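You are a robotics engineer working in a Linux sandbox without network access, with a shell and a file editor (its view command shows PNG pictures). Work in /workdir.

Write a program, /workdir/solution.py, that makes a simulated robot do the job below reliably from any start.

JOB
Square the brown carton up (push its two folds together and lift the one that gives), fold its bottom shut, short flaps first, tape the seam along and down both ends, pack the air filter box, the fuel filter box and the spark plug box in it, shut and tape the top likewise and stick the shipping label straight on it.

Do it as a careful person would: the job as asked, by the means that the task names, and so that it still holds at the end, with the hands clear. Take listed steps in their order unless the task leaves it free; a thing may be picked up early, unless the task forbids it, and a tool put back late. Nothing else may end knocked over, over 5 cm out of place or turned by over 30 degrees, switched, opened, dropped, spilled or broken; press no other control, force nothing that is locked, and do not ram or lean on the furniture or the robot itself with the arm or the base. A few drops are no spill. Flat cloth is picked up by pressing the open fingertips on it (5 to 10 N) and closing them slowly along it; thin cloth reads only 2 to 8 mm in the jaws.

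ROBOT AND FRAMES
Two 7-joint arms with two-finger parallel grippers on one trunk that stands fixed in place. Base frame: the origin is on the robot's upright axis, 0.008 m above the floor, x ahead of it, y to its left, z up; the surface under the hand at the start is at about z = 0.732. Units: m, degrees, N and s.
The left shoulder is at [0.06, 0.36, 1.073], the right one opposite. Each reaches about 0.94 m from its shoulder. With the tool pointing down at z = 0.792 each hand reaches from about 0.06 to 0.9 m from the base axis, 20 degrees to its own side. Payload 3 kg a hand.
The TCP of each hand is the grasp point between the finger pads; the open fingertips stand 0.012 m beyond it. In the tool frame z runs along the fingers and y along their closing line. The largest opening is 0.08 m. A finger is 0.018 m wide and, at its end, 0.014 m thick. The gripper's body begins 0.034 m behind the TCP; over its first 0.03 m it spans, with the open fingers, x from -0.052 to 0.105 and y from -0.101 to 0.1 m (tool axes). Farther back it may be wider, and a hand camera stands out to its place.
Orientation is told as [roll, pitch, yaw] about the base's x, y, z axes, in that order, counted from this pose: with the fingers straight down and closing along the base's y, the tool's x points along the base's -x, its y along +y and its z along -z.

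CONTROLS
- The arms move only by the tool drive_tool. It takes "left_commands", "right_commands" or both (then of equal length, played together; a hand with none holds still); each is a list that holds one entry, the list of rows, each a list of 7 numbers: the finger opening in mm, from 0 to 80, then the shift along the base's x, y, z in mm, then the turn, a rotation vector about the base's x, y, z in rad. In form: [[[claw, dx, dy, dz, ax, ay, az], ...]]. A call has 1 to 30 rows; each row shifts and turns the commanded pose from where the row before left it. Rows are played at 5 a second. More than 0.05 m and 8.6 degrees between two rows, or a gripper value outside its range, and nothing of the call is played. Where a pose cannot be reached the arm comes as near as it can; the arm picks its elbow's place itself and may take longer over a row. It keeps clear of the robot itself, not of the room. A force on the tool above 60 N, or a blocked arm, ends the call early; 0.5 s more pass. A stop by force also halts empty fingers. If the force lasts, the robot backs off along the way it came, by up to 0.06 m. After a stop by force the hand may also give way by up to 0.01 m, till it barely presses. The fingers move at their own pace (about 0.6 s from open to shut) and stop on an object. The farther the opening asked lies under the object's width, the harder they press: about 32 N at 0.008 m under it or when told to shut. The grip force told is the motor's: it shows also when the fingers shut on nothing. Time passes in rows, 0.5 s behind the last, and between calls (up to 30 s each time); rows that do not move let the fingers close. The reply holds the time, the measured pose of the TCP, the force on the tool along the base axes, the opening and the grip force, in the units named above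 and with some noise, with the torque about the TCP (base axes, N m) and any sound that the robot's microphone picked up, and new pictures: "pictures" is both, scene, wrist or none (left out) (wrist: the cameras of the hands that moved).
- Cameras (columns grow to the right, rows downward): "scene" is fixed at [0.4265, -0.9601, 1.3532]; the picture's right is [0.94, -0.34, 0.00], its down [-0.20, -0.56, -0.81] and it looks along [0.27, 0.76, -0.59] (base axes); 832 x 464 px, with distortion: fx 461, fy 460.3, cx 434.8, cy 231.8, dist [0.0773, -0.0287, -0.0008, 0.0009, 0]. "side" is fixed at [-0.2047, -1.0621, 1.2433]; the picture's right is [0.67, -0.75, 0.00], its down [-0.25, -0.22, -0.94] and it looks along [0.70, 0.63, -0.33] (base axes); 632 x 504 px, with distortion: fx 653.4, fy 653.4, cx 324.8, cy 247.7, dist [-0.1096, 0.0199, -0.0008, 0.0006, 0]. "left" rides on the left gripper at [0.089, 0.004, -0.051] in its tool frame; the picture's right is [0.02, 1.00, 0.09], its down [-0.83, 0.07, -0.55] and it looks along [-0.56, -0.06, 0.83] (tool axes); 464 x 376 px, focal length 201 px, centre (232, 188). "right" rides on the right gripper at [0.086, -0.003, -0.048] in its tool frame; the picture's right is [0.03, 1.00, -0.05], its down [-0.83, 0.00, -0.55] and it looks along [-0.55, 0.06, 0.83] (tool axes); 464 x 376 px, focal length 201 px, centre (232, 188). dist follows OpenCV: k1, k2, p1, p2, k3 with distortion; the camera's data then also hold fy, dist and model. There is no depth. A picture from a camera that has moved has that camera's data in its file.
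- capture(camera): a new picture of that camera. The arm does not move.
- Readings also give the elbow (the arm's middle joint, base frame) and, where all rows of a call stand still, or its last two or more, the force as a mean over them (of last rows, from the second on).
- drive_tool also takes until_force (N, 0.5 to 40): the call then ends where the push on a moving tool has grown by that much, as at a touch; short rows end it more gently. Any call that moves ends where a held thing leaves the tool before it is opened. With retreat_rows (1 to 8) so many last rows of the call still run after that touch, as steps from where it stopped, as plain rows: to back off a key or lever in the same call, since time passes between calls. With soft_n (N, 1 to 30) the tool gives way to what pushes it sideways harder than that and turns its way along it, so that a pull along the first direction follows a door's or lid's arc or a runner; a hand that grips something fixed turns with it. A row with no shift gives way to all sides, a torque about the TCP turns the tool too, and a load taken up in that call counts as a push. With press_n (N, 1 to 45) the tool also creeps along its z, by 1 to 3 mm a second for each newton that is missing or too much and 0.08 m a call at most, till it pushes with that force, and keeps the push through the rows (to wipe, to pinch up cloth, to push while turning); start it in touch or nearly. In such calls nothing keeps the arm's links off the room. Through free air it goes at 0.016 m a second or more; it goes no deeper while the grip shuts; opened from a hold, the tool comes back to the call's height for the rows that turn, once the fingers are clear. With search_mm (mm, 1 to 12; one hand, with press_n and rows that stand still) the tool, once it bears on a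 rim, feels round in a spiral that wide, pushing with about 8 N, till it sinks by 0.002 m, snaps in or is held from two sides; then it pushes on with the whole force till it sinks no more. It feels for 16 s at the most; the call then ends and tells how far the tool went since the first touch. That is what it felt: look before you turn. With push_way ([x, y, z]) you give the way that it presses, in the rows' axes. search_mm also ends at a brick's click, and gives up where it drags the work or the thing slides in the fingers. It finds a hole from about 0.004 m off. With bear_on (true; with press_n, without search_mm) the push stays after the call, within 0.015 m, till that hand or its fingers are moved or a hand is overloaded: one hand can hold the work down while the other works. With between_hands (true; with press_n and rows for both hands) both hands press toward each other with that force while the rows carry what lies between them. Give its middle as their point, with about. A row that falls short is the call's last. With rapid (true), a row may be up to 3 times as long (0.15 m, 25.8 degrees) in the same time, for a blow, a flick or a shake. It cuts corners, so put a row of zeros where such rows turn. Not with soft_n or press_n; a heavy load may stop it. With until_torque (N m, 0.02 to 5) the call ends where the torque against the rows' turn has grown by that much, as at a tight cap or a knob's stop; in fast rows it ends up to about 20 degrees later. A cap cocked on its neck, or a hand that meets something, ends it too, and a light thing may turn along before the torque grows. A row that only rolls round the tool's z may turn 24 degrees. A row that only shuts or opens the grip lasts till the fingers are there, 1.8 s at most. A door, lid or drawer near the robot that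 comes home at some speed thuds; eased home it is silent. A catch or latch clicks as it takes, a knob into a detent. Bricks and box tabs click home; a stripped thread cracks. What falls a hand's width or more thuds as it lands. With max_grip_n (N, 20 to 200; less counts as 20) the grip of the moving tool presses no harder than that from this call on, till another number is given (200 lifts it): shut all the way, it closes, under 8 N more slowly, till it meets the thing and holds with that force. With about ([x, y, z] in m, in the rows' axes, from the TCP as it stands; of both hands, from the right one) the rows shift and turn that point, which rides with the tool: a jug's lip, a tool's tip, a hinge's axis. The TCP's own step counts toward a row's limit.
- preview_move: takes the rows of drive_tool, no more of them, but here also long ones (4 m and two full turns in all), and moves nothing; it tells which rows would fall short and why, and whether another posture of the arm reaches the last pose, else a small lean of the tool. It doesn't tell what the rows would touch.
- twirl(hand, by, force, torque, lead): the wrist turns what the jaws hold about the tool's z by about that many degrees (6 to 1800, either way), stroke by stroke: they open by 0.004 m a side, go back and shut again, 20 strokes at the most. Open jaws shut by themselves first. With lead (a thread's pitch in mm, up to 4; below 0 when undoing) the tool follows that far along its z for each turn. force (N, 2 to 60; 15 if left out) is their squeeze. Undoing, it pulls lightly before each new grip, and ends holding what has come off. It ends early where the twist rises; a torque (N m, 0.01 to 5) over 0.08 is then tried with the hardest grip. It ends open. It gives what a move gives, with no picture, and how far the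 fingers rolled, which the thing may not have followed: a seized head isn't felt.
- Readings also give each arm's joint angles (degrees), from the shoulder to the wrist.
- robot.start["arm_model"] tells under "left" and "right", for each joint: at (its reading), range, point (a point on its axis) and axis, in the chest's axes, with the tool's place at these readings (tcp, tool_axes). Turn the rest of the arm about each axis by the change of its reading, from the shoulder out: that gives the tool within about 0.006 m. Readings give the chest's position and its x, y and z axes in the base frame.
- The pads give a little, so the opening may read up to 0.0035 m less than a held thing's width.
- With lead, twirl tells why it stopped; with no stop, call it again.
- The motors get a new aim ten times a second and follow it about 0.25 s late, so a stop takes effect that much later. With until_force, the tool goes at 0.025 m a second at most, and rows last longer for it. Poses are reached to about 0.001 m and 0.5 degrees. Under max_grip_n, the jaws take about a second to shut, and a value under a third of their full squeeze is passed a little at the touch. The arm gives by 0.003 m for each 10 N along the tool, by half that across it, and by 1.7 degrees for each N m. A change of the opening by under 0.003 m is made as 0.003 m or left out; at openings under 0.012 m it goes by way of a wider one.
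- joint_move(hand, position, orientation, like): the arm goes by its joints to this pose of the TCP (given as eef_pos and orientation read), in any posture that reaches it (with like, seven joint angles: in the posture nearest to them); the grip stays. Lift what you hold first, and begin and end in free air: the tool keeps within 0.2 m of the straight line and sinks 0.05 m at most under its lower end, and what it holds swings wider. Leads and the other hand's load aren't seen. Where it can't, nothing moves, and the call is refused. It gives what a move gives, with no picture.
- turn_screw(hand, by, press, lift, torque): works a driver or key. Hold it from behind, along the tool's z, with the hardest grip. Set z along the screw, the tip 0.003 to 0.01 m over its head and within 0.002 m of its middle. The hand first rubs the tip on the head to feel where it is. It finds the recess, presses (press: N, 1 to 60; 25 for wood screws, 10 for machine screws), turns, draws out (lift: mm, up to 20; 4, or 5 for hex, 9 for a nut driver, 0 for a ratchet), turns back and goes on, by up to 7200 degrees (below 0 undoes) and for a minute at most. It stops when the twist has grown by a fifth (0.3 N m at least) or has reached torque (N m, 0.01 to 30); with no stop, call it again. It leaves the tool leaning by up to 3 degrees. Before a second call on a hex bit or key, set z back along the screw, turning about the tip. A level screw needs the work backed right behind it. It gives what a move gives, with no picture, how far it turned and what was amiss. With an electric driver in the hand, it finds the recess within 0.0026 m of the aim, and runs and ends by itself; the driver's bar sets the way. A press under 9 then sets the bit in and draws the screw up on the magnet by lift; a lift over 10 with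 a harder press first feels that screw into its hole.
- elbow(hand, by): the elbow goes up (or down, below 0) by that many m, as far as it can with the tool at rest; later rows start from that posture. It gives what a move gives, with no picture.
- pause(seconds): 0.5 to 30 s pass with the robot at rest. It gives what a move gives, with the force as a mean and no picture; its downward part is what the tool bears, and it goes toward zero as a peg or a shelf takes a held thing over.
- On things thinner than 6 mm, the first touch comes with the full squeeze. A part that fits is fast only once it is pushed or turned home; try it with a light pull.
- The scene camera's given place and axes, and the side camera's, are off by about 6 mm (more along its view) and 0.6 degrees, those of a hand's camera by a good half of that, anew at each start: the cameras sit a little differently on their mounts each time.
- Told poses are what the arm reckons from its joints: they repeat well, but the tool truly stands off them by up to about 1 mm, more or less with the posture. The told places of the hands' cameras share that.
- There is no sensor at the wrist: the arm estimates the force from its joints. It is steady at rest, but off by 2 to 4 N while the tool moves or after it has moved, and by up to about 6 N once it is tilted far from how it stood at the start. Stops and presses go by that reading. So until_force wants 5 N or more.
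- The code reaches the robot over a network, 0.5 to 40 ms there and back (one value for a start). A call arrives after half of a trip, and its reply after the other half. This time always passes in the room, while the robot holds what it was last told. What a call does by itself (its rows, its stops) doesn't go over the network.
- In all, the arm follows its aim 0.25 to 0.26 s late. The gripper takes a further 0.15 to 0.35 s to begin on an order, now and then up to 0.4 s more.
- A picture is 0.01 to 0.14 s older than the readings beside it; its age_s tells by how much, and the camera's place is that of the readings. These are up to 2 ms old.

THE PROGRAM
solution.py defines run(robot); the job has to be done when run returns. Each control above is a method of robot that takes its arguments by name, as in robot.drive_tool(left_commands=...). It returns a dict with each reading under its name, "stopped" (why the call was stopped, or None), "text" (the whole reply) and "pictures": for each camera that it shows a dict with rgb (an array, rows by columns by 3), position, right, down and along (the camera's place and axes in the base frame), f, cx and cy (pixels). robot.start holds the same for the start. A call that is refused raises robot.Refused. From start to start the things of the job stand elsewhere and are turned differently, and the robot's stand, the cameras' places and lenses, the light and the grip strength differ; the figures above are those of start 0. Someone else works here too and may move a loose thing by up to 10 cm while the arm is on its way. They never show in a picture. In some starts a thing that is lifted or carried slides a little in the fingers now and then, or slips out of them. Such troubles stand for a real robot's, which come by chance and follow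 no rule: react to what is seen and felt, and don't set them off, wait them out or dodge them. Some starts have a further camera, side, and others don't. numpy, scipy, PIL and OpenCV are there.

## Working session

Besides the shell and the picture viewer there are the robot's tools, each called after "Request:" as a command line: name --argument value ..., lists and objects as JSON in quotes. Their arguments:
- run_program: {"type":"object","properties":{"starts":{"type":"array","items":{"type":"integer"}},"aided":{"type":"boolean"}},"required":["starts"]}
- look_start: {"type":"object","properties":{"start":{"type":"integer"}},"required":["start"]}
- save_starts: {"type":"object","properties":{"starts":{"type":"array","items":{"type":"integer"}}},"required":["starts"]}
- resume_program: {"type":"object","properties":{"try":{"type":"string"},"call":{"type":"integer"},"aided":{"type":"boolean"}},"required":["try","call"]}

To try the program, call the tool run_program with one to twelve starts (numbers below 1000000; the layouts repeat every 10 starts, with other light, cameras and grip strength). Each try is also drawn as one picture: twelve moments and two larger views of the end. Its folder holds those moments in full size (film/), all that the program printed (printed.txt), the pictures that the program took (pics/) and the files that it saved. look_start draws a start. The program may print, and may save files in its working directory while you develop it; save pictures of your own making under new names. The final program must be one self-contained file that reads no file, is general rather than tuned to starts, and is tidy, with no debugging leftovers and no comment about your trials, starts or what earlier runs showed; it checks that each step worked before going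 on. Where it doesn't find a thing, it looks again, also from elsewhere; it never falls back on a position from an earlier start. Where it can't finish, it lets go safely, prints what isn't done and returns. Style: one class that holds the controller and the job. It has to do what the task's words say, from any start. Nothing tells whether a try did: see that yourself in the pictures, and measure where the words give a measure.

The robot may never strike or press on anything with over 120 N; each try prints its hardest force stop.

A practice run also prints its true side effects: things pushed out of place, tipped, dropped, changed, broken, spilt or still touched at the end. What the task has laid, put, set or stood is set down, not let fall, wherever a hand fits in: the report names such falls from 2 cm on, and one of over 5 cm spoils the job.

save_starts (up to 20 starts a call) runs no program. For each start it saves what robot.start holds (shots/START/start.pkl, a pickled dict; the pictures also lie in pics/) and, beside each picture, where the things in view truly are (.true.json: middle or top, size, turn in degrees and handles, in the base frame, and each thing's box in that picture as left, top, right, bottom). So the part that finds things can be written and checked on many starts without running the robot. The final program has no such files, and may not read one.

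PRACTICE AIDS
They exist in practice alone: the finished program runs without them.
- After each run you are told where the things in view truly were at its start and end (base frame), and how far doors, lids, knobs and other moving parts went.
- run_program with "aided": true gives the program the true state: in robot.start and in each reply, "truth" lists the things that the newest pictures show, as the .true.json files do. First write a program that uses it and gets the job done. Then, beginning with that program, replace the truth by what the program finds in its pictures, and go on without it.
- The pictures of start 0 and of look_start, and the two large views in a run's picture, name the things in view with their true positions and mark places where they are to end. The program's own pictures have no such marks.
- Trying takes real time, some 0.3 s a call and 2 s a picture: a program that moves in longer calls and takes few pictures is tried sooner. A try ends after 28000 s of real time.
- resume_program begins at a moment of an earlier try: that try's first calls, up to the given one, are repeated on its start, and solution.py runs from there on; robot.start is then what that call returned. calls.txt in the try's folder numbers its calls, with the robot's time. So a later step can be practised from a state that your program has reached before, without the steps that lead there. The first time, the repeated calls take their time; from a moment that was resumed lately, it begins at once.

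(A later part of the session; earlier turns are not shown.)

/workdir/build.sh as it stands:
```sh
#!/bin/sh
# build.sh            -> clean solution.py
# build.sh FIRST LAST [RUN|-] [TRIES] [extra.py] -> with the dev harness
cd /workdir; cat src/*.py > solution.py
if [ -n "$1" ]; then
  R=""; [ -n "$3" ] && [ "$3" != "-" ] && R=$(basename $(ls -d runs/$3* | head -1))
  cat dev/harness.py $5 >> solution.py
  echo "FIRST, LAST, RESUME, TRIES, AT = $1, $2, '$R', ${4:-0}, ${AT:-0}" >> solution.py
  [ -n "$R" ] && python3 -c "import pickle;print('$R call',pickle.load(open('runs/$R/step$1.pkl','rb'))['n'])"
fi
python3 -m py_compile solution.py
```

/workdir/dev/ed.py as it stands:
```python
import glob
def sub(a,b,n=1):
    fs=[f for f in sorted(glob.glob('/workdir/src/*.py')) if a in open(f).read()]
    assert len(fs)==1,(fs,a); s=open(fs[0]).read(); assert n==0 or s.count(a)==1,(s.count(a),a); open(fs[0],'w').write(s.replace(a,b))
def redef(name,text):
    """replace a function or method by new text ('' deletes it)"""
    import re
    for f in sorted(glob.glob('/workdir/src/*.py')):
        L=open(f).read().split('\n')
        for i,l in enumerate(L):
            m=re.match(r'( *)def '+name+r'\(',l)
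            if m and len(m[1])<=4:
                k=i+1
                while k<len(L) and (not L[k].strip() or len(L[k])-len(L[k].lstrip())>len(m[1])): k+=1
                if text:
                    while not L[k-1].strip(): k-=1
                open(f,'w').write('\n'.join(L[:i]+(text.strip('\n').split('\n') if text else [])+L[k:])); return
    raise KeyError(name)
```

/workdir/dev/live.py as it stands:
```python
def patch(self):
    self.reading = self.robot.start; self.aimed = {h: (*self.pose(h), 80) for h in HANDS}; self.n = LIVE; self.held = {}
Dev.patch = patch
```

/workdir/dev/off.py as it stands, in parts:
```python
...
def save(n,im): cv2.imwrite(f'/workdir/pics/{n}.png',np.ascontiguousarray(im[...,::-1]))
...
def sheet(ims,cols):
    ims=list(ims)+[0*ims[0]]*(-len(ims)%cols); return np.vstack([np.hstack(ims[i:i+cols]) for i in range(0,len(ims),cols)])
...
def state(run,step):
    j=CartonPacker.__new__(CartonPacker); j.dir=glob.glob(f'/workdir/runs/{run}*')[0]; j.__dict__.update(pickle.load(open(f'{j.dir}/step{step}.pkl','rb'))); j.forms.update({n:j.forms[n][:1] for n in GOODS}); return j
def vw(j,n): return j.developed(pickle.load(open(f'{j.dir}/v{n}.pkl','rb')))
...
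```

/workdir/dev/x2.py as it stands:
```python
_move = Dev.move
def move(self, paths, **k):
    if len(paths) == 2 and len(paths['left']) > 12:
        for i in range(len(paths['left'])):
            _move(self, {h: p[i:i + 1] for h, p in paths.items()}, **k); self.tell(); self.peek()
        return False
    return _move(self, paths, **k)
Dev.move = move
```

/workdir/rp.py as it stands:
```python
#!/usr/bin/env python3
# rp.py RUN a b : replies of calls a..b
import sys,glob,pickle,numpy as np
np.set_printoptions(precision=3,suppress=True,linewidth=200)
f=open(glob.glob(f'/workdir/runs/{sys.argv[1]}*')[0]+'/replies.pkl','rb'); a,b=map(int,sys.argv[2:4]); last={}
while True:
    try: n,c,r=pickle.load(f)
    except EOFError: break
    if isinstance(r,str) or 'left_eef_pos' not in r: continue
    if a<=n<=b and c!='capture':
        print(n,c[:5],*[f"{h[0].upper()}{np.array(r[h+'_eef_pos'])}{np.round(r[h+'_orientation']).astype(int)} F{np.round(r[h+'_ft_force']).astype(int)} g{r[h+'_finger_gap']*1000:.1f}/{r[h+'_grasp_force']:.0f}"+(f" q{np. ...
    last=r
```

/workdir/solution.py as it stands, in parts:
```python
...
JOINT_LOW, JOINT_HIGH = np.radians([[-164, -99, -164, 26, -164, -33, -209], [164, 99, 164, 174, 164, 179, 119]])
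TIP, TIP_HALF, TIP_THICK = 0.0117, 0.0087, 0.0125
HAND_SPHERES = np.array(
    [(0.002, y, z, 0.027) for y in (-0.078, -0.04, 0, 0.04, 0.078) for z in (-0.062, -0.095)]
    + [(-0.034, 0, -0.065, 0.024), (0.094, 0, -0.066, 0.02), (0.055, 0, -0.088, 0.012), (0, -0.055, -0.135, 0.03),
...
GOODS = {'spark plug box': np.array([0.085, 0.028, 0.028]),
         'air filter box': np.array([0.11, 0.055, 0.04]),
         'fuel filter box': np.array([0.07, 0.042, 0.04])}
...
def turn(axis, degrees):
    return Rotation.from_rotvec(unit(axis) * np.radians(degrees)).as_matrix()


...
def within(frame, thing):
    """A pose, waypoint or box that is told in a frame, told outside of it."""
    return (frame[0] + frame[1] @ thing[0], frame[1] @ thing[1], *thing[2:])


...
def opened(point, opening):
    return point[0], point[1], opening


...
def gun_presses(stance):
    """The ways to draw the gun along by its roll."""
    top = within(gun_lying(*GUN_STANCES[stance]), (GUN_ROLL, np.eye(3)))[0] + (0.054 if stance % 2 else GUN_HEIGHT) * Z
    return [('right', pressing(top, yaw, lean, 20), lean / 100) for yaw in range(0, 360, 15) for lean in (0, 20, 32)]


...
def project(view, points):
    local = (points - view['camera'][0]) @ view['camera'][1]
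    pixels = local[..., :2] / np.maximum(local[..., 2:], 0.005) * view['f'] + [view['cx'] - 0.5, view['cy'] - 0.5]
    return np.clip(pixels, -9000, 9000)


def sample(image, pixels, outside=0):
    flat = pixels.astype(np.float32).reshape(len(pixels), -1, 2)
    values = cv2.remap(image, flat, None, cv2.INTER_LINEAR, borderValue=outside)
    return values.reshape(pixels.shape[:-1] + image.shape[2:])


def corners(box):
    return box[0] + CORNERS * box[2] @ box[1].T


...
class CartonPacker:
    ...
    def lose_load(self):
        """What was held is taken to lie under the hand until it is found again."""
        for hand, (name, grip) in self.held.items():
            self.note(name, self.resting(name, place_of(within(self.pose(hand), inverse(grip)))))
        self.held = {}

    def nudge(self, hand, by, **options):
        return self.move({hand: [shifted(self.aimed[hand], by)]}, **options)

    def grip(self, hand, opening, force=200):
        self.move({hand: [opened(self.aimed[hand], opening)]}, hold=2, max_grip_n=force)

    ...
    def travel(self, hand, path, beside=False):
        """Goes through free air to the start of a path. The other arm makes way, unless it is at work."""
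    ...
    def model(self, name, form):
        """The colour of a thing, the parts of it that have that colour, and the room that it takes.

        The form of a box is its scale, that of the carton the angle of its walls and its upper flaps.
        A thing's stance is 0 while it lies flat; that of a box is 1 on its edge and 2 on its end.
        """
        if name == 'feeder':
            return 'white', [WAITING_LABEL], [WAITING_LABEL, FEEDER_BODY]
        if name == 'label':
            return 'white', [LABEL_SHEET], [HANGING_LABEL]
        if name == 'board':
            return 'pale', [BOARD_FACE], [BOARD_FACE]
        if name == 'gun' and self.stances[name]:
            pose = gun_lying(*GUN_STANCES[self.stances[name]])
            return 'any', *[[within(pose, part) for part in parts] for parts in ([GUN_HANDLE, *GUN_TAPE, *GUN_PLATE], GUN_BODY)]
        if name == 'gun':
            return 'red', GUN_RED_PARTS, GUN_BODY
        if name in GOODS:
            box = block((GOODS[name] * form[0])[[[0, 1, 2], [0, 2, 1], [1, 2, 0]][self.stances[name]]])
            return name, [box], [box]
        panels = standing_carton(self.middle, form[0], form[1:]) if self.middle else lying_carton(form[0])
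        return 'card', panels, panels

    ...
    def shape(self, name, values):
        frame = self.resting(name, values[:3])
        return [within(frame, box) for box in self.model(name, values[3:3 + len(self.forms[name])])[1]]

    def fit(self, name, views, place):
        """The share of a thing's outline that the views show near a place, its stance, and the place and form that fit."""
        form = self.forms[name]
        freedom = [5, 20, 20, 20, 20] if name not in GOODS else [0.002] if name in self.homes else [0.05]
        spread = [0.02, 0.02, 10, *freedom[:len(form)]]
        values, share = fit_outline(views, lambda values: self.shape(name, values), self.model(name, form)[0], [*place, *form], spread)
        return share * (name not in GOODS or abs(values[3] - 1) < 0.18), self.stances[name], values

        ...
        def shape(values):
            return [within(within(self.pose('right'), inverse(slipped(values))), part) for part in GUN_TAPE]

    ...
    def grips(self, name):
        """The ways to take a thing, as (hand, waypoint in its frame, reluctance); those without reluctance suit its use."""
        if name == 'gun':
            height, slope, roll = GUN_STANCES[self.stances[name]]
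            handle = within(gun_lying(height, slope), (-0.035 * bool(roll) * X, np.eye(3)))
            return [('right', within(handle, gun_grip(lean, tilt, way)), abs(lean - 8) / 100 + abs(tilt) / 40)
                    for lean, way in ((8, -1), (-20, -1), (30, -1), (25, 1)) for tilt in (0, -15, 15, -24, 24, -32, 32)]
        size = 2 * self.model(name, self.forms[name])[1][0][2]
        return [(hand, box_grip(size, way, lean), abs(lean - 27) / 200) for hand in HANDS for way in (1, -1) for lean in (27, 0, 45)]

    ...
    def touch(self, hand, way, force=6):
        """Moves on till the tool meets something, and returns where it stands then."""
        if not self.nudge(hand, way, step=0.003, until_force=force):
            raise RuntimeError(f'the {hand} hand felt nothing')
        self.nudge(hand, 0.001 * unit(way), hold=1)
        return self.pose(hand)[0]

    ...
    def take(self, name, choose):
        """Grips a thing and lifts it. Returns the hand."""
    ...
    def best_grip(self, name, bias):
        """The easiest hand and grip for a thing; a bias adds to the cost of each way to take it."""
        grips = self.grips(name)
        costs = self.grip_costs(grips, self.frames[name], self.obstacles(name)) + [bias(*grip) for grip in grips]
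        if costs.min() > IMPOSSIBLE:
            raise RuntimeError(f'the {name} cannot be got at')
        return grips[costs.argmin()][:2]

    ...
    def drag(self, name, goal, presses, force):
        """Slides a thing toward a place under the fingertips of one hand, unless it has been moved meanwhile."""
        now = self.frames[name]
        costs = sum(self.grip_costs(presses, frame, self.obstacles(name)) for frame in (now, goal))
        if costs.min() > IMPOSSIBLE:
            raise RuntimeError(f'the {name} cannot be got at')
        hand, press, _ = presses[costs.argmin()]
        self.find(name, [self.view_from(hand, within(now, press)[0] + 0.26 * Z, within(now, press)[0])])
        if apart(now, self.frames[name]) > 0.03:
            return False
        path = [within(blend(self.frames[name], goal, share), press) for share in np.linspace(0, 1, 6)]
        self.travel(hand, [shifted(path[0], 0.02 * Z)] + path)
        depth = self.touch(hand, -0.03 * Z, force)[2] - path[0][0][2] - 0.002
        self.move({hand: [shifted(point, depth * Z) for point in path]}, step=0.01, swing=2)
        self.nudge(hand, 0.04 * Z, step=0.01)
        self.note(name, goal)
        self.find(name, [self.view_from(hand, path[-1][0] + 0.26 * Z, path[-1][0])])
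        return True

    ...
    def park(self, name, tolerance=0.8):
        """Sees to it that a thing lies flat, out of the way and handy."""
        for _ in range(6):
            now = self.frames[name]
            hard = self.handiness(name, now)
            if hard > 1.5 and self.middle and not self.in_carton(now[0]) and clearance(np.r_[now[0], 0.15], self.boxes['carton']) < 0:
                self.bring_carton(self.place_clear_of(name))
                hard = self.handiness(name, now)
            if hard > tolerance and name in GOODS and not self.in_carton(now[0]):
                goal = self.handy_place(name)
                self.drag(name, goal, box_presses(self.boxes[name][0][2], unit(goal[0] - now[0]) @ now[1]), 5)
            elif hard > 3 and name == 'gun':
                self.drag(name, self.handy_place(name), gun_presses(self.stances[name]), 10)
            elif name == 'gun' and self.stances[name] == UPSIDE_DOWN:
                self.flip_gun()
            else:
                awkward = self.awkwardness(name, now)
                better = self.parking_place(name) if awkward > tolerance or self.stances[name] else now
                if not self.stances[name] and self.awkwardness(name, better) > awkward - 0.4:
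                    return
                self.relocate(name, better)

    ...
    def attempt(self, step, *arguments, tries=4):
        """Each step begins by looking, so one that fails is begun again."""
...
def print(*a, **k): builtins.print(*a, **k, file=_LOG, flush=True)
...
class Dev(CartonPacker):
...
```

```bash
cd /workdir && ./rp.py 102_start35 273 277 | cut -c1-150;  ./rp.py 102_start35 285 289 | cut -c1-150;  ./rp.py 102_start35 297 301 | cut -c1-150; cat > /tmp/t.py <<'E'
exec(open('dev/off.py').read())
j=state('102_start35',9)
save('o',sheet([vw(j,n)['rgb'] for n in (271,292,348)],3))
E
python3 /tmp/t.py
```

```text
273 drive L[0.647 0.353 1.06 ][ -7  51 169] F[ 0 -1  2] g79.9/0 R[ 0.897 -0.168  0.834][   0   32 -152] F[-1  1  1] g20.2/0 
274 drive R[ 0.898 -0.166  0.814][   0   32 -152] F[-1  3  3] g20.2/1 stopped in row 10 (right hand): the force on the t
275 drive 
276 drive R[ 0.76  -0.203  0.812][   0   32 -153] F[-1  1  4] g20.2/0 
277 drive R[ 0.76  -0.203  0.851][   0   32 -153] F[-1  1  1] g20.2/0 
285 drive L[0.647 0.353 1.06 ][ -7  51 169] F[0 0 2] g79.9/0 R[ 0.803 -0.193  0.831][ 0  0 80] F[-2  0  1] g20.2/0 
286 drive R[ 0.803 -0.193  0.811][ 0  0 80] F[-3  1  2] g20.5/0 stopped in row 10 (right hand): the force on the t
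287 drive 
288 drive R[ 0.755 -0.241  0.809][ 0  0 78] F[0 2 1] g20.2/0 
289 drive R[ 0.755 -0.242  0.848][ 0  0 78] F[-3  0  0] g20.2/0 
297 drive L[0.647 0.353 1.06 ][ -7  51 169] F[ 0 -2  1] g79.9/0 R[ 0.794 -0.206  0.811][  0   0 -25] F[-2  0  2] g20.2/0 stopped in row 10 (right hand
298 drive R[ 0.794 -0.205  0.811][  0   0 -25] F[-3 -1  4] g20.2/1 
299 drive R[ 0.76  -0.224  0.809][  0   0 -25] F[1 2 3] g20.2/1 
300 drive R[ 0.759 -0.225  0.848][  0   0 -24] F[-1  0  0] g20.2/0 
301 drive R[ 0.759 -0.225  0.899][  0   0 -24] F[-2  1  0] g20.2/0 
```

View /workdir/pics/o.png

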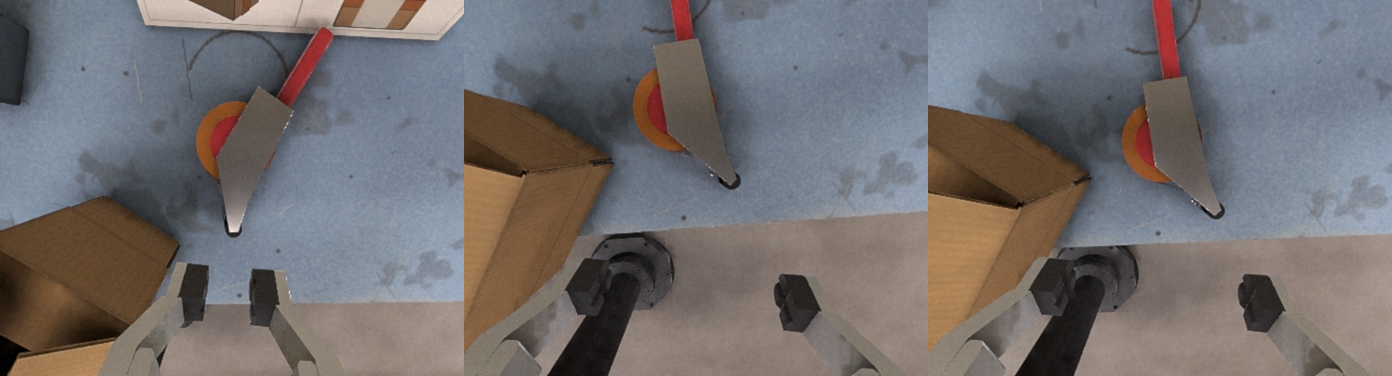

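```bash
cd /workdir && cat > /tmp/e.py <<'E'
exec(open('dev/ed.py').read())
sub("depth = self.touch(hand, -0.03 * Z, force)[2] - path[0][0][2] - 0.002","depth = self.touch(hand, -0.03 * Z, force)[2] - path[0][0][2] - force / STIFFNESS")
sub("TIP, TIP_HALF, TIP_THICK = 0.0117, 0.0087, 0.0125\n","TIP, TIP_HALF, TIP_THICK = 0.0117, 0.0087, 0.0125\nSTIFFNESS = 2500\n")
sub("gun_presses(self.stances[name]), 10)","gun_presses(self.stances[name]), 18)")
sub('''        return share * (name not in GOODS or abs(values[3] - 1) < 0.18), self.stances[name], values''',
'''        if name in GOODS:
            share *= abs(values[3] - 1) < 0.18
        if name == 'gun':
            share *= any(sample(view['free'], project(view, corners(self.shape(name, values)[1]))).any() for view in views)
        return share, self.stances[name], values''')
sub("((8, -1), (-20, -1), (30, -1), (25, 1))","((8, -1), (-12, -1), (30, -1), (25, 1))")
E
python3 /tmp/e.py; ./build.sh 9 9 100_start35 1 dev/live.py; echo "LIVE = 256" >> solution.py
```

```text
100_start35 call 241
```

Request:
resume_program --try "100_start35" --call 256 --aided true

```text
start 35: the program ran to its end; ended at 762 s after 74 calls; force stops 0; side effects: none; picture: runs/103_start35/film.png
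truly, at the start (base frame, m): brown carton middle [0.7, -0.161, 0.742], turned -59.0 degrees; air filter box middle [0.595, 0.088, 0.761], turned 113.0 degrees; brown carton inside top [0.662, -0.184, 0.818], turned -59.0 degrees; fuel filter box middle [0.834, 0.032, 0.761], turned 166.0 degrees; spark plug box middle [0.685, 0.201, 0.755], turned -113.0 degrees; shipping label middle [0.905, 0.224, 0.815], turned -95.0 degrees; brown carton left bottom flap middle [0.609, -0.174, 0.748], turned to 0.0 degrees (shut 90.0, open 0.0); brown carton front bottom flap middle [0.624, -0.207, 0.742], turned to 0.0 degrees (shut 90.0, open 0.0); label feeder middle [0.931, 0.222, 0.777], turned -95.0 degrees; brown carton back bottom flap middle [0.701, -0.335, 0.751], turned to 0.0 degrees (shut 90.0, open 0.0); brown carton right bottom flap middle [0.723, -0.363, 0.744], turned to -0.0 degrees (shut 90.0, open 0.0); brown carton left wall middle [0.682, -0.131, 0.748], turned to 2.0 degrees (shut 90.0, open 0.0); brown carton back wall middle [0.777, -0.289, 0.751], turned to 178.0 degrees (shut 90.0, open 0.0); brown carton right wall middle [0.796, -0.319, 0.744], turned to 2.0 degrees (shut 90.0, open 0.0); brown carton left top flap middle [0.755, -0.087, 0.748], turned to 0.0 degrees (shut 90.0, open 0.0); brown carton front top flap middle [0.776, -0.115, 0.742], turned to 0.0 degrees (shut 90.0, open 0.0)
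truly, at the end (base frame, m): brown carton middle [0.604, -0.078, 0.866], turned -20.0 degrees; air filter box middle [0.588, 0.336, 0.761], turned 114.0 degrees; shipping label middle [0.905, 0.224, 0.815], turned -95.0 degrees; red tape gun middle [0.927, -0.186, 0.769], turned 163.0 degrees; brown carton right wall middle [0.739, -0.045, 0.866], turned to 87.4 degrees (shut 90.0, open 0.0); brown carton right bottom flap middle [0.704, -0.03, 0.913], turned to 89.4 degrees (shut 90.0, open 0.0); brown carton right top flap middle [0.738, -0.045, 0.781], turned to 0.8 degrees (shut 90.0, open 0.0); brown carton front bottom flap middle [0.615, -0.049, 0.94], turned to 53.2 degrees (shut 90.0, open 0.0); leaflet middle [1.162, -0.193, 0.872], turned -79.0 degrees; brown carton back bottom flap middle [0.653, 0.036, 0.94], turned to 53.1 degrees (shut 90.0, open 0.0); brown carton front top flap middle [0.605, -0.077, 0.777], turned to 0.9 degrees (shut 90.0, open 0.0); brown carton back top flap middle [0.663, 0.064, 0.777], turned to 0.9 degrees (shut 90.0, open 0.0); brown carton left bottom flap middle [0.564, 0.017, 0.91], turned to 94.3 degrees (shut 90.0, open 0.0); brown carton left wall middle [0.529, 0.032, 0.866], turned to 87.4 degrees (shut 90.0, open 0.0); brown carton left top flap middle [0.529, 0.032, 0.781], turned to 0.1 degrees (shut 90.0, open 0.0); label feeder middle [0.931, 0.222, 0.777], turned -95.0 degrees
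truly, parts that move: brown carton left bottom flap turns from 90 (shut) to 0 (open) degrees: 0 at the start, 0 to 94.3 on the way, 94.3 at the end; brown carton front bottom flap turns from 90 (shut) to 0 (open) degrees: 0 at the start, 0 to 53.2 on the way, 53.2 at the end; brown carton back bottom flap turns from 90 (shut) to 0 (open) degrees: 0 at the start, 0 to 53.1 on the way, 53.1 at the end; brown carton right bottom flap turns from 90 (shut) to 0 (open) degrees: -0 at the start, -0 to 89.4 on the way, 89.4 at the end; brown carton left wall turns from 90 (shut) to 0 (open) degrees: 2 at the start, 2 to 87.4 on the way, 87.4 at the end; brown carton back wall turns from 90 (shut) to 0 (open) degrees: 178 at the start, 92.6 to 178 on the way, 92.6 at the end; brown carton right wall turns from 90 (shut) to 0 (open) degrees: 2 at the start, 2 to 87.4 on the way, 87.4 at the end; brown carton left top flap turns from 90 (shut) to 0 (open) degrees: 0 at the start, 0 to 0.1 on the way, 0.1 at the end
```

```bash
cd /workdir && head -32 runs/103_start35/log.txt | cut -c1-170
```

```text
STEP 9 taping the bottom (call 256, t 571, cpu 0)
  [261] gun v[259, 261] [0.0, 0.13, 0.21] NOT FOUND
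  [269] gun v[263, 265, 267, 269] [0.0, 0.14, 0.78, 0.23] [  1.009  -0.232 162.219] [] true at [-1.8 -0.1 21.5] yaw -0.2
  [269] drag gun to [  0.809  -0.232 162.219]
  [271] gun v[271] [0.69, 0.66, 0.12, 0.69, 0.13] [  1.012  -0.233 163.279] [] true at [ 0.9  0.2 21.5] yaw -1.3
fetch_gun: the right hand felt nothing
  [285] gun v[283, 285] [0.79, 0.1, 0.09, 0.79, 0.21] [  1.012  -0.232 163.464] [] true at [ 1.4  0.  21.5] yaw -1.5
  [285] drag gun to [  0.819  -0.284 163.464]
  [289] gun v[289] [0.66, 0.7, 0.15, 0.66, 0.16] [  1.013  -0.233 163.607] [] true at [ 2.1 -0.2 21.5] yaw -1.6
fetch_gun: the right hand felt nothing
  [302] gun v[298, 302] [0.79, 0.15, 0.16, 0.8, 0.21] [  1.013  -0.232 163.649] [] true at [ 1.5  0.5 21.5] yaw -1.6
  [302] drag gun to [  0.819  -0.284 163.649]
  [305] gun v[305] [0.66, 0.7, 0.15, 0.66, 0.14] [  1.013  -0.233 163.789] [] true at [ 1.8 -0.1 21.5] yaw -1.8
fetch_gun: the right hand felt nothing
  [318] gun v[314, 318] [0.77, 0.16, 0.14, 0.77, 0.21] [  1.013  -0.232 163.836] [] true at [ 0.9  0.1 21.5] yaw -0.8
  [318] drag gun to [  0.82   -0.284 163.836]
  [322] gun v[322] [0.67, 0.7, 0.14, 0.68, 0.14] [  1.013  -0.233 163.942] [] true at [ 1.  -0.3 21.5] yaw -0.9
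fetch_gun: the right hand felt nothing
tape_seam: the right hand felt nothing
RuntimeError: the right hand felt nothing
```

```bash
cd /workdir && cat > /tmp/e.py <<'E'
exec(open('dev/ed.py').read())
sub("depth = self.touch(hand, -0.03 * Z, force)[2] -","depth = self.touch(hand, -0.035 * Z, min(force, 10))[2] -")
E
python3 /tmp/e.py; cat dev/live.py > dev/x2.py; cat >> dev/x2.py <<'E'
def practise(self):
    self.attempt(self.clear_away, 'gun', tries=2)
    for roll, pitch, h in ((90, 0, 0.115), (-75, -22, 0.115), (80, 60, 0.22), (100, 20, 0.16)):
        print('=== let fall', roll, pitch, self.n)
        self.take('gun', lambda: self.best_grip('gun', lambda hand, grip, r: np.inf if r else 0))
        F = np.array([0.72, -0.5, self.table + h]), turn(Z, 15) @ turn(Y, pitch) @ turn(X, roll)
        self.travel('right', [opened(within(F, self.held['right'][1]), 0)])
        self.lose_load(); self.grip('right', 80); self.nudge('right', -0.06 * self.aimed['right'][1][:, 2])
        self.attempt(self.clear_away, 'gun', tries=2)
Dev.steps = lambda self: [('p', self.practise)] * 10
Dev.practise = practise
E
./build.sh 9 9 100_start35 1 dev/x2.py; echo "LIVE = 256" >> solution.py
```

```text
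100_start35 call 241
```

Request:
resume_program --try "100_start35" --call 256 --aided true

```text
start 35: the program ran to its end; ended at 1160 s after 221 calls; force stops 0; side effects: none; picture: runs/104_start35/film.png
truly, at the start (base frame, m): brown carton middle [0.7, -0.161, 0.742], turned -59.0 degrees; air filter box middle [0.595, 0.088, 0.761], turned 113.0 degrees; brown carton inside top [0.662, -0.184, 0.818], turned -59.0 degrees; fuel filter box middle [0.834, 0.032, 0.761], turned 166.0 degrees; spark plug box middle [0.685, 0.201, 0.755], turned -113.0 degrees; shipping label middle [0.905, 0.224, 0.815], turned -95.0 degrees; brown carton left bottom flap middle [0.609, -0.174, 0.748], turned to 0.0 degrees (shut 90.0, open 0.0); brown carton front bottom flap middle [0.624, -0.207, 0.742], turned to 0.0 degrees (shut 90.0, open 0.0); label feeder middle [0.931, 0.222, 0.777], turned -95.0 degrees; brown carton back bottom flap middle [0.701, -0.335, 0.751], turned to 0.0 degrees (shut 90.0, open 0.0); brown carton right bottom flap middle [0.723, -0.363, 0.744], turned to -0.0 degrees (shut 90.0, open 0.0); brown carton left wall middle [0.682, -0.131, 0.748], turned to 2.0 degrees (shut 90.0, open 0.0); brown carton back wall middle [0.777, -0.289, 0.751], turned to 178.0 degrees (shut 90.0, open 0.0); brown carton right wall middle [0.796, -0.319, 0.744], turned to 2.0 degrees (shut 90.0, open 0.0); brown carton left top flap middle [0.755, -0.087, 0.748], turned to 0.0 degrees (shut 90.0, open 0.0); brown carton front top flap middle [0.776, -0.115, 0.742], turned to 0.0 degrees (shut 90.0, open 0.0)
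truly, at the end (base frame, m): brown carton middle [0.521, -0.036, 0.866], turned -40.0 degrees; air filter box middle [0.588, 0.336, 0.761], turned 114.0 degrees; brown carton inside top [0.571, 0.023, 0.911], turned -40.0 degrees; fuel filter box middle [0.827, 0.337, 0.761], turned 166.0 degrees; spark plug box middle [0.732, 0.311, 0.755], turned -113.0 degrees; shipping label middle [0.905, 0.224, 0.815], turned -95.0 degrees; brown carton front bottom flap middle [0.541, -0.012, 0.94], turned to 53.1 degrees (shut 90.0, open 0.0); brown carton back bottom flap middle [0.606, 0.054, 0.94], turned to 53.1 degrees (shut 90.0, open 0.0); brown carton right bottom flap middle [0.631, -0.026, 0.913], turned to 89.4 degrees (shut 90.0, open 0.0); brown carton left bottom flap middle [0.516, 0.067, 0.91], turned to 94.2 degrees (shut 90.0, open 0.0); brown carton right wall middle [0.659, -0.052, 0.866], turned to 87.4 degrees (shut 90.0, open 0.0); brown carton left wall middle [0.488, 0.093, 0.866], turned to 87.4 degrees (shut 90.0, open 0.0); brown carton back wall middle [0.626, 0.077, 0.866], turned to 92.6 degrees (shut 90.0, open 0.0); red tape gun middle [0.731, -0.191, 0.769], turned 162.0 degrees
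truly, parts that move: brown carton left bottom flap turns from 90 (shut) to 0 (open) degrees: 0 at the start, 0 to 94.3 on the way, 94.2 at the end; brown carton front bottom flap turns from 90 (shut) to 0 (open) degrees: 0 at the start, 0 to 53.2 on the way, 53.1 at the end; brown carton back bottom flap turns from 90 (shut) to 0 (open) degrees: 0 at the start, 0 to 53.1 on the way, 53.1 at the end; brown carton right bottom flap turns from 90 (shut) to 0 (open) degrees: -0 at the start, -0 to 89.4 on the way, 89.4 at the end; brown carton left wall turns from 90 (shut) to 0 (open) degrees: 2 at the start, 2 to 87.4 on the way, 87.4 at the end; brown carton back wall turns from 90 (shut) to 0 (open) degrees: 178 at the start, 92.6 to 178 on the way, 92.6 at the end; brown carton right wall turns from 90 (shut) to 0 (open) degrees: 2 at the start, 2 to 87.4 on the way, 87.4 at the end; brown carton left top flap turns from 90 (shut) to 0 (open) degrees: 0 at the start, 0 to 0.1 on the way, 0.1 at the end
```

```bash
cd /workdir && head -70 runs/104_start35/log.txt | cut -c1-170 | sed 's/  */ /g'
```

```text
STEP 9 p (call 256, t 571, cpu 0)
 [261] gun v[259, 261] [0.0, 0.13, 0.21] NOT FOUND
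 [269] gun v[263, 265, 267, 269] [0.0, 0.11, 0.79, 0.23] [ 1.009 -0.233 162.198] [] true at [-1.7 -0.3 21.5] yaw -0.2
 [269] drag gun to [ 0.809 -0.233 162.198]
 [271] gun v[271] [0.72, 0.68, 0.12, 0.71, 0.11] [ 1.012 -0.233 163.316] [] true at [ 1. 0.1 21.5] yaw -1.3
 [281] gun v[281] [0.69, 0.75, 0.1, 0.65, 0.17] [ 0.815 -0.236 162.774] [] true at [-0.2 -0.6 29.5] yaw -0.8
 [283] gun v[283] [0.47, 0.96, 0.11, 0.48, 0.16] NOT FOUND
 [287] gun v[285, 287] [0.46, 0.12] NOT FOUND
 [296] gun v[289, 292, 294, 296] [0.57, 0.12, 0.11, 0.57, 0.16] [ 0.816 -0.234 163.644] [] true at [ 0.6 1.7 29.5] yaw -1.6
 [298] gun v[298] [0.5, 0.93, 0.12, 0.49, 0.21] NOT FOUND
 [302] gun v[300, 302] [0.48, 0.12] NOT FOUND
 [311] gun v[304, 307, 309, 311] [0.57, 0.14, 0.11, 0.57, 0.14] [ 0.816 -0.234 163.627] [] true at [ 0.3 1.8 29.5] yaw -1.6
 [313] gun v[313] [0.38, 0.89, 0.1, 0.45, 0.16] NOT FOUND
 [317] gun v[315, 317] [0.49, 0.14] NOT FOUND
 [326] gun v[319, 322, 324, 326] [0.55, 0.13, 0.13, 0.55, 0.19] [ 0.816 -0.235 163.587] [] true at [ 0.3 1.5 29.5] yaw -1.6
 [328] gun v[328] [0.43, 0.89, 0.1, 0.44, 0.17] NOT FOUND
 [332] gun v[330, 332] [0.47, 0.12] NOT FOUND
 [341] gun v[334, 337, 339, 341] [0.58, 0.13, 0.07, 0.58, 0.16] [ 0.816 -0.235 163.333] [] true at [ 0.6 1.1 29.5] yaw -1.3
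 [343] gun v[343] [0.47, 0.88, 0.09, 0.5, 0.16] NOT FOUND
 [347] gun v[345, 347] [0.49, 0.12] NOT FOUND
 [356] gun v[349, 352, 354, 356] [0.56, 0.14, 0.1, 0.56, 0.15] [ 0.816 -0.234 163.674] [] true at [ 0.4 1.9 29.5] yaw -1.7
 [358] gun v[358] [0.47, 0.93, 0.11, 0.46, 0.18] NOT FOUND
 [362] gun v[360, 362] [0.48, 0.12] NOT FOUND
 [371] gun v[364, 367, 369, 371] [0.54, 0.14, 0.1, 0.54, 0.14] [ 0.816 -0.235 163.521] [] true at [ 0.5 1.1 29.5] yaw -1.5
clear_away: the gun does not stay where it is seen
 [377] gun v[375, 377] [0.45, 0.15] NOT FOUND
 [385] gun v[379, 381, 383, 385] [0.56, 0.13, 0.08, 0.56, 0.15] [ 0.816 -0.235 163.602] [] true at [ 0.6 1.5 29.5] yaw -1.6
 [387] gun v[387] [0.45, 0.93, 0.14, 0.43, 0.2] NOT FOUND
 [391] gun v[389, 391] [0.48, 0.14] NOT FOUND
 [400] gun v[393, 396, 398, 400] [0.55, 0.13, 0.09, 0.55, 0.16] [ 0.816 -0.234 163.578] [] true at [ 0.5 1.7 29.5] yaw -1.6
 [402] gun v[402] [0.43, 0.84, 0.11, 0.4, 0.18] NOT FOUND
 [406] gun v[404, 406] [0.48, 0.13] NOT FOUND
 [414] gun v[408, 410, 412, 414] [0.57, 0.13, 0.12, 0.56, 0.15] [ 0.816 -0.234 163.543] [] true at [ 0.7 1.9 29.5] yaw -1.5
 [416] gun v[416] [0.45, 0.93, 0.12, 0.45, 0.16] NOT FOUND
 [420] gun v[418, 420] [0.49, 0.12] NOT FOUND
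 [429] gun v[422, 425, 427, 429] [0.6, 0.12, 0.11, 0.6, 0.17] [ 0.816 -0.234 163.584] [] true at [ 0.5 1.7 29.5] yaw -1.6
 [431] gun v[431] [0.41, 0.93, 0.12, 0.43, 0.22] NOT FOUND
 [435] gun v[433, 435] [0.5, 0.12] NOT FOUND
 [444] gun v[437, 440, 442, 444] [0.57, 0.13, 0.13, 0.57, 0.14] [ 0.816 -0.234 163.691] [] true at [ 0.6 1.8 29.5] yaw -1.7
 [446] gun v[446] [0.47, 0.93, 0.12, 0.47, 0.19] NOT FOUND
 [450] gun v[448, 450] [0.48, 0.12] NOT FOUND
 [458] gun v[452, 454, 456, 458] [0.55, 0.13, 0.09, 0.56, 0.17] [ 0.816 -0.234 163.594] [] true at [ 0.3 1.8 29.5] yaw -1.6
 [460] gun v[460] [0.45, 0.88, 0.1, 0.44, 0.19] NOT FOUND
 [464] gun v[462, 464] [0.47, 0.13] NOT FOUND
 [473] gun v[466, 469, 471, 473] [0.56, 0.14, 0.09, 0.56, 0.15] [ 0.816 -0.234 163.808] [] true at [ 0.3 1.9 29.5] yaw -1.8
clear_away: the gun does not stay where it is seen
practise: the gun does not stay where it is seen
RuntimeError: the gun does not stay where it is seen
```

```bash
cd /workdir && ls && wc -l src/*.py && cat build.sh && cat dev/x2.py
```

```text
__pycache__
build.sh
dev
gp.py
lg.sh
mk.sh
mont.py
pics
rp.py
runs
shots
sm.sh
solution.py
src
start0
summ.py
   231 src/a_base.py
   192 src/b_paths.py
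   314 src/c_vision.py
   187 src/d_control.py
   263 src/e_seeing.py
   148 src/f_planning.py
   186 src/g_handling.py
   461 src/h_job.py
  1982 total
#!/bin/sh
# build.sh            -> clean solution.py
# build.sh FIRST LAST [RUN|-] [TRIES] [extra.py] -> with the dev harness
cd /workdir; cat src/*.py > solution.py
if [ -n "$1" ]; then
  R=""; [ -n "$3" ] && [ "$3" != "-" ] && R=$(basename $(ls -d runs/$3* | head -1))
  cat dev/harness.py $5 >> solution.py
  echo "FIRST, LAST, RESUME, TRIES, AT = $1, $2, '$R', ${4:-0}, ${AT:-0}" >> solution.py
  [ -n "$R" ] && python3 -c "import pickle;print('$R call',pickle.load(open('runs/$R/step$1.pkl','rb'))['n'])"
fi
python3 -m py_compile solution.py
def patch(self):
    self.reading = self.robot.start; self.aimed = {h: (*self.pose(h), 80) for h in HANDS}; self.n = LIVE; self.held = {}
Dev.patch = patch
def practise(self):
    self.attempt(self.clear_away, 'gun', tries=2)
    for roll, pitch, h in ((90, 0, 0.115), (-75, -22, 0.115), (80, 60, 0.22), (100, 20, 0.16)):
        print('=== let fall', roll, pitch, self.n)
        self.take('gun', lambda: self.best_grip('gun', lambda hand, grip, r: np.inf if r else 0))
        F = np.array([0.72, -0.5, self.table + h]), turn(Z, 15) @ turn(Y, pitch) @ turn(X, roll)
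        self.travel('right', [opened(within(F, self.held['right'][1]), 0)])
        self.lose_load(); self.grip('right', 80); self.nudge('right', -0.06 * self.aimed['right'][1][:, 2])
        self.attempt(self.clear_away, 'gun', tries=2)
Dev.steps = lambda self: [('p', self.practise)] * 10
Dev.practise = practise
```

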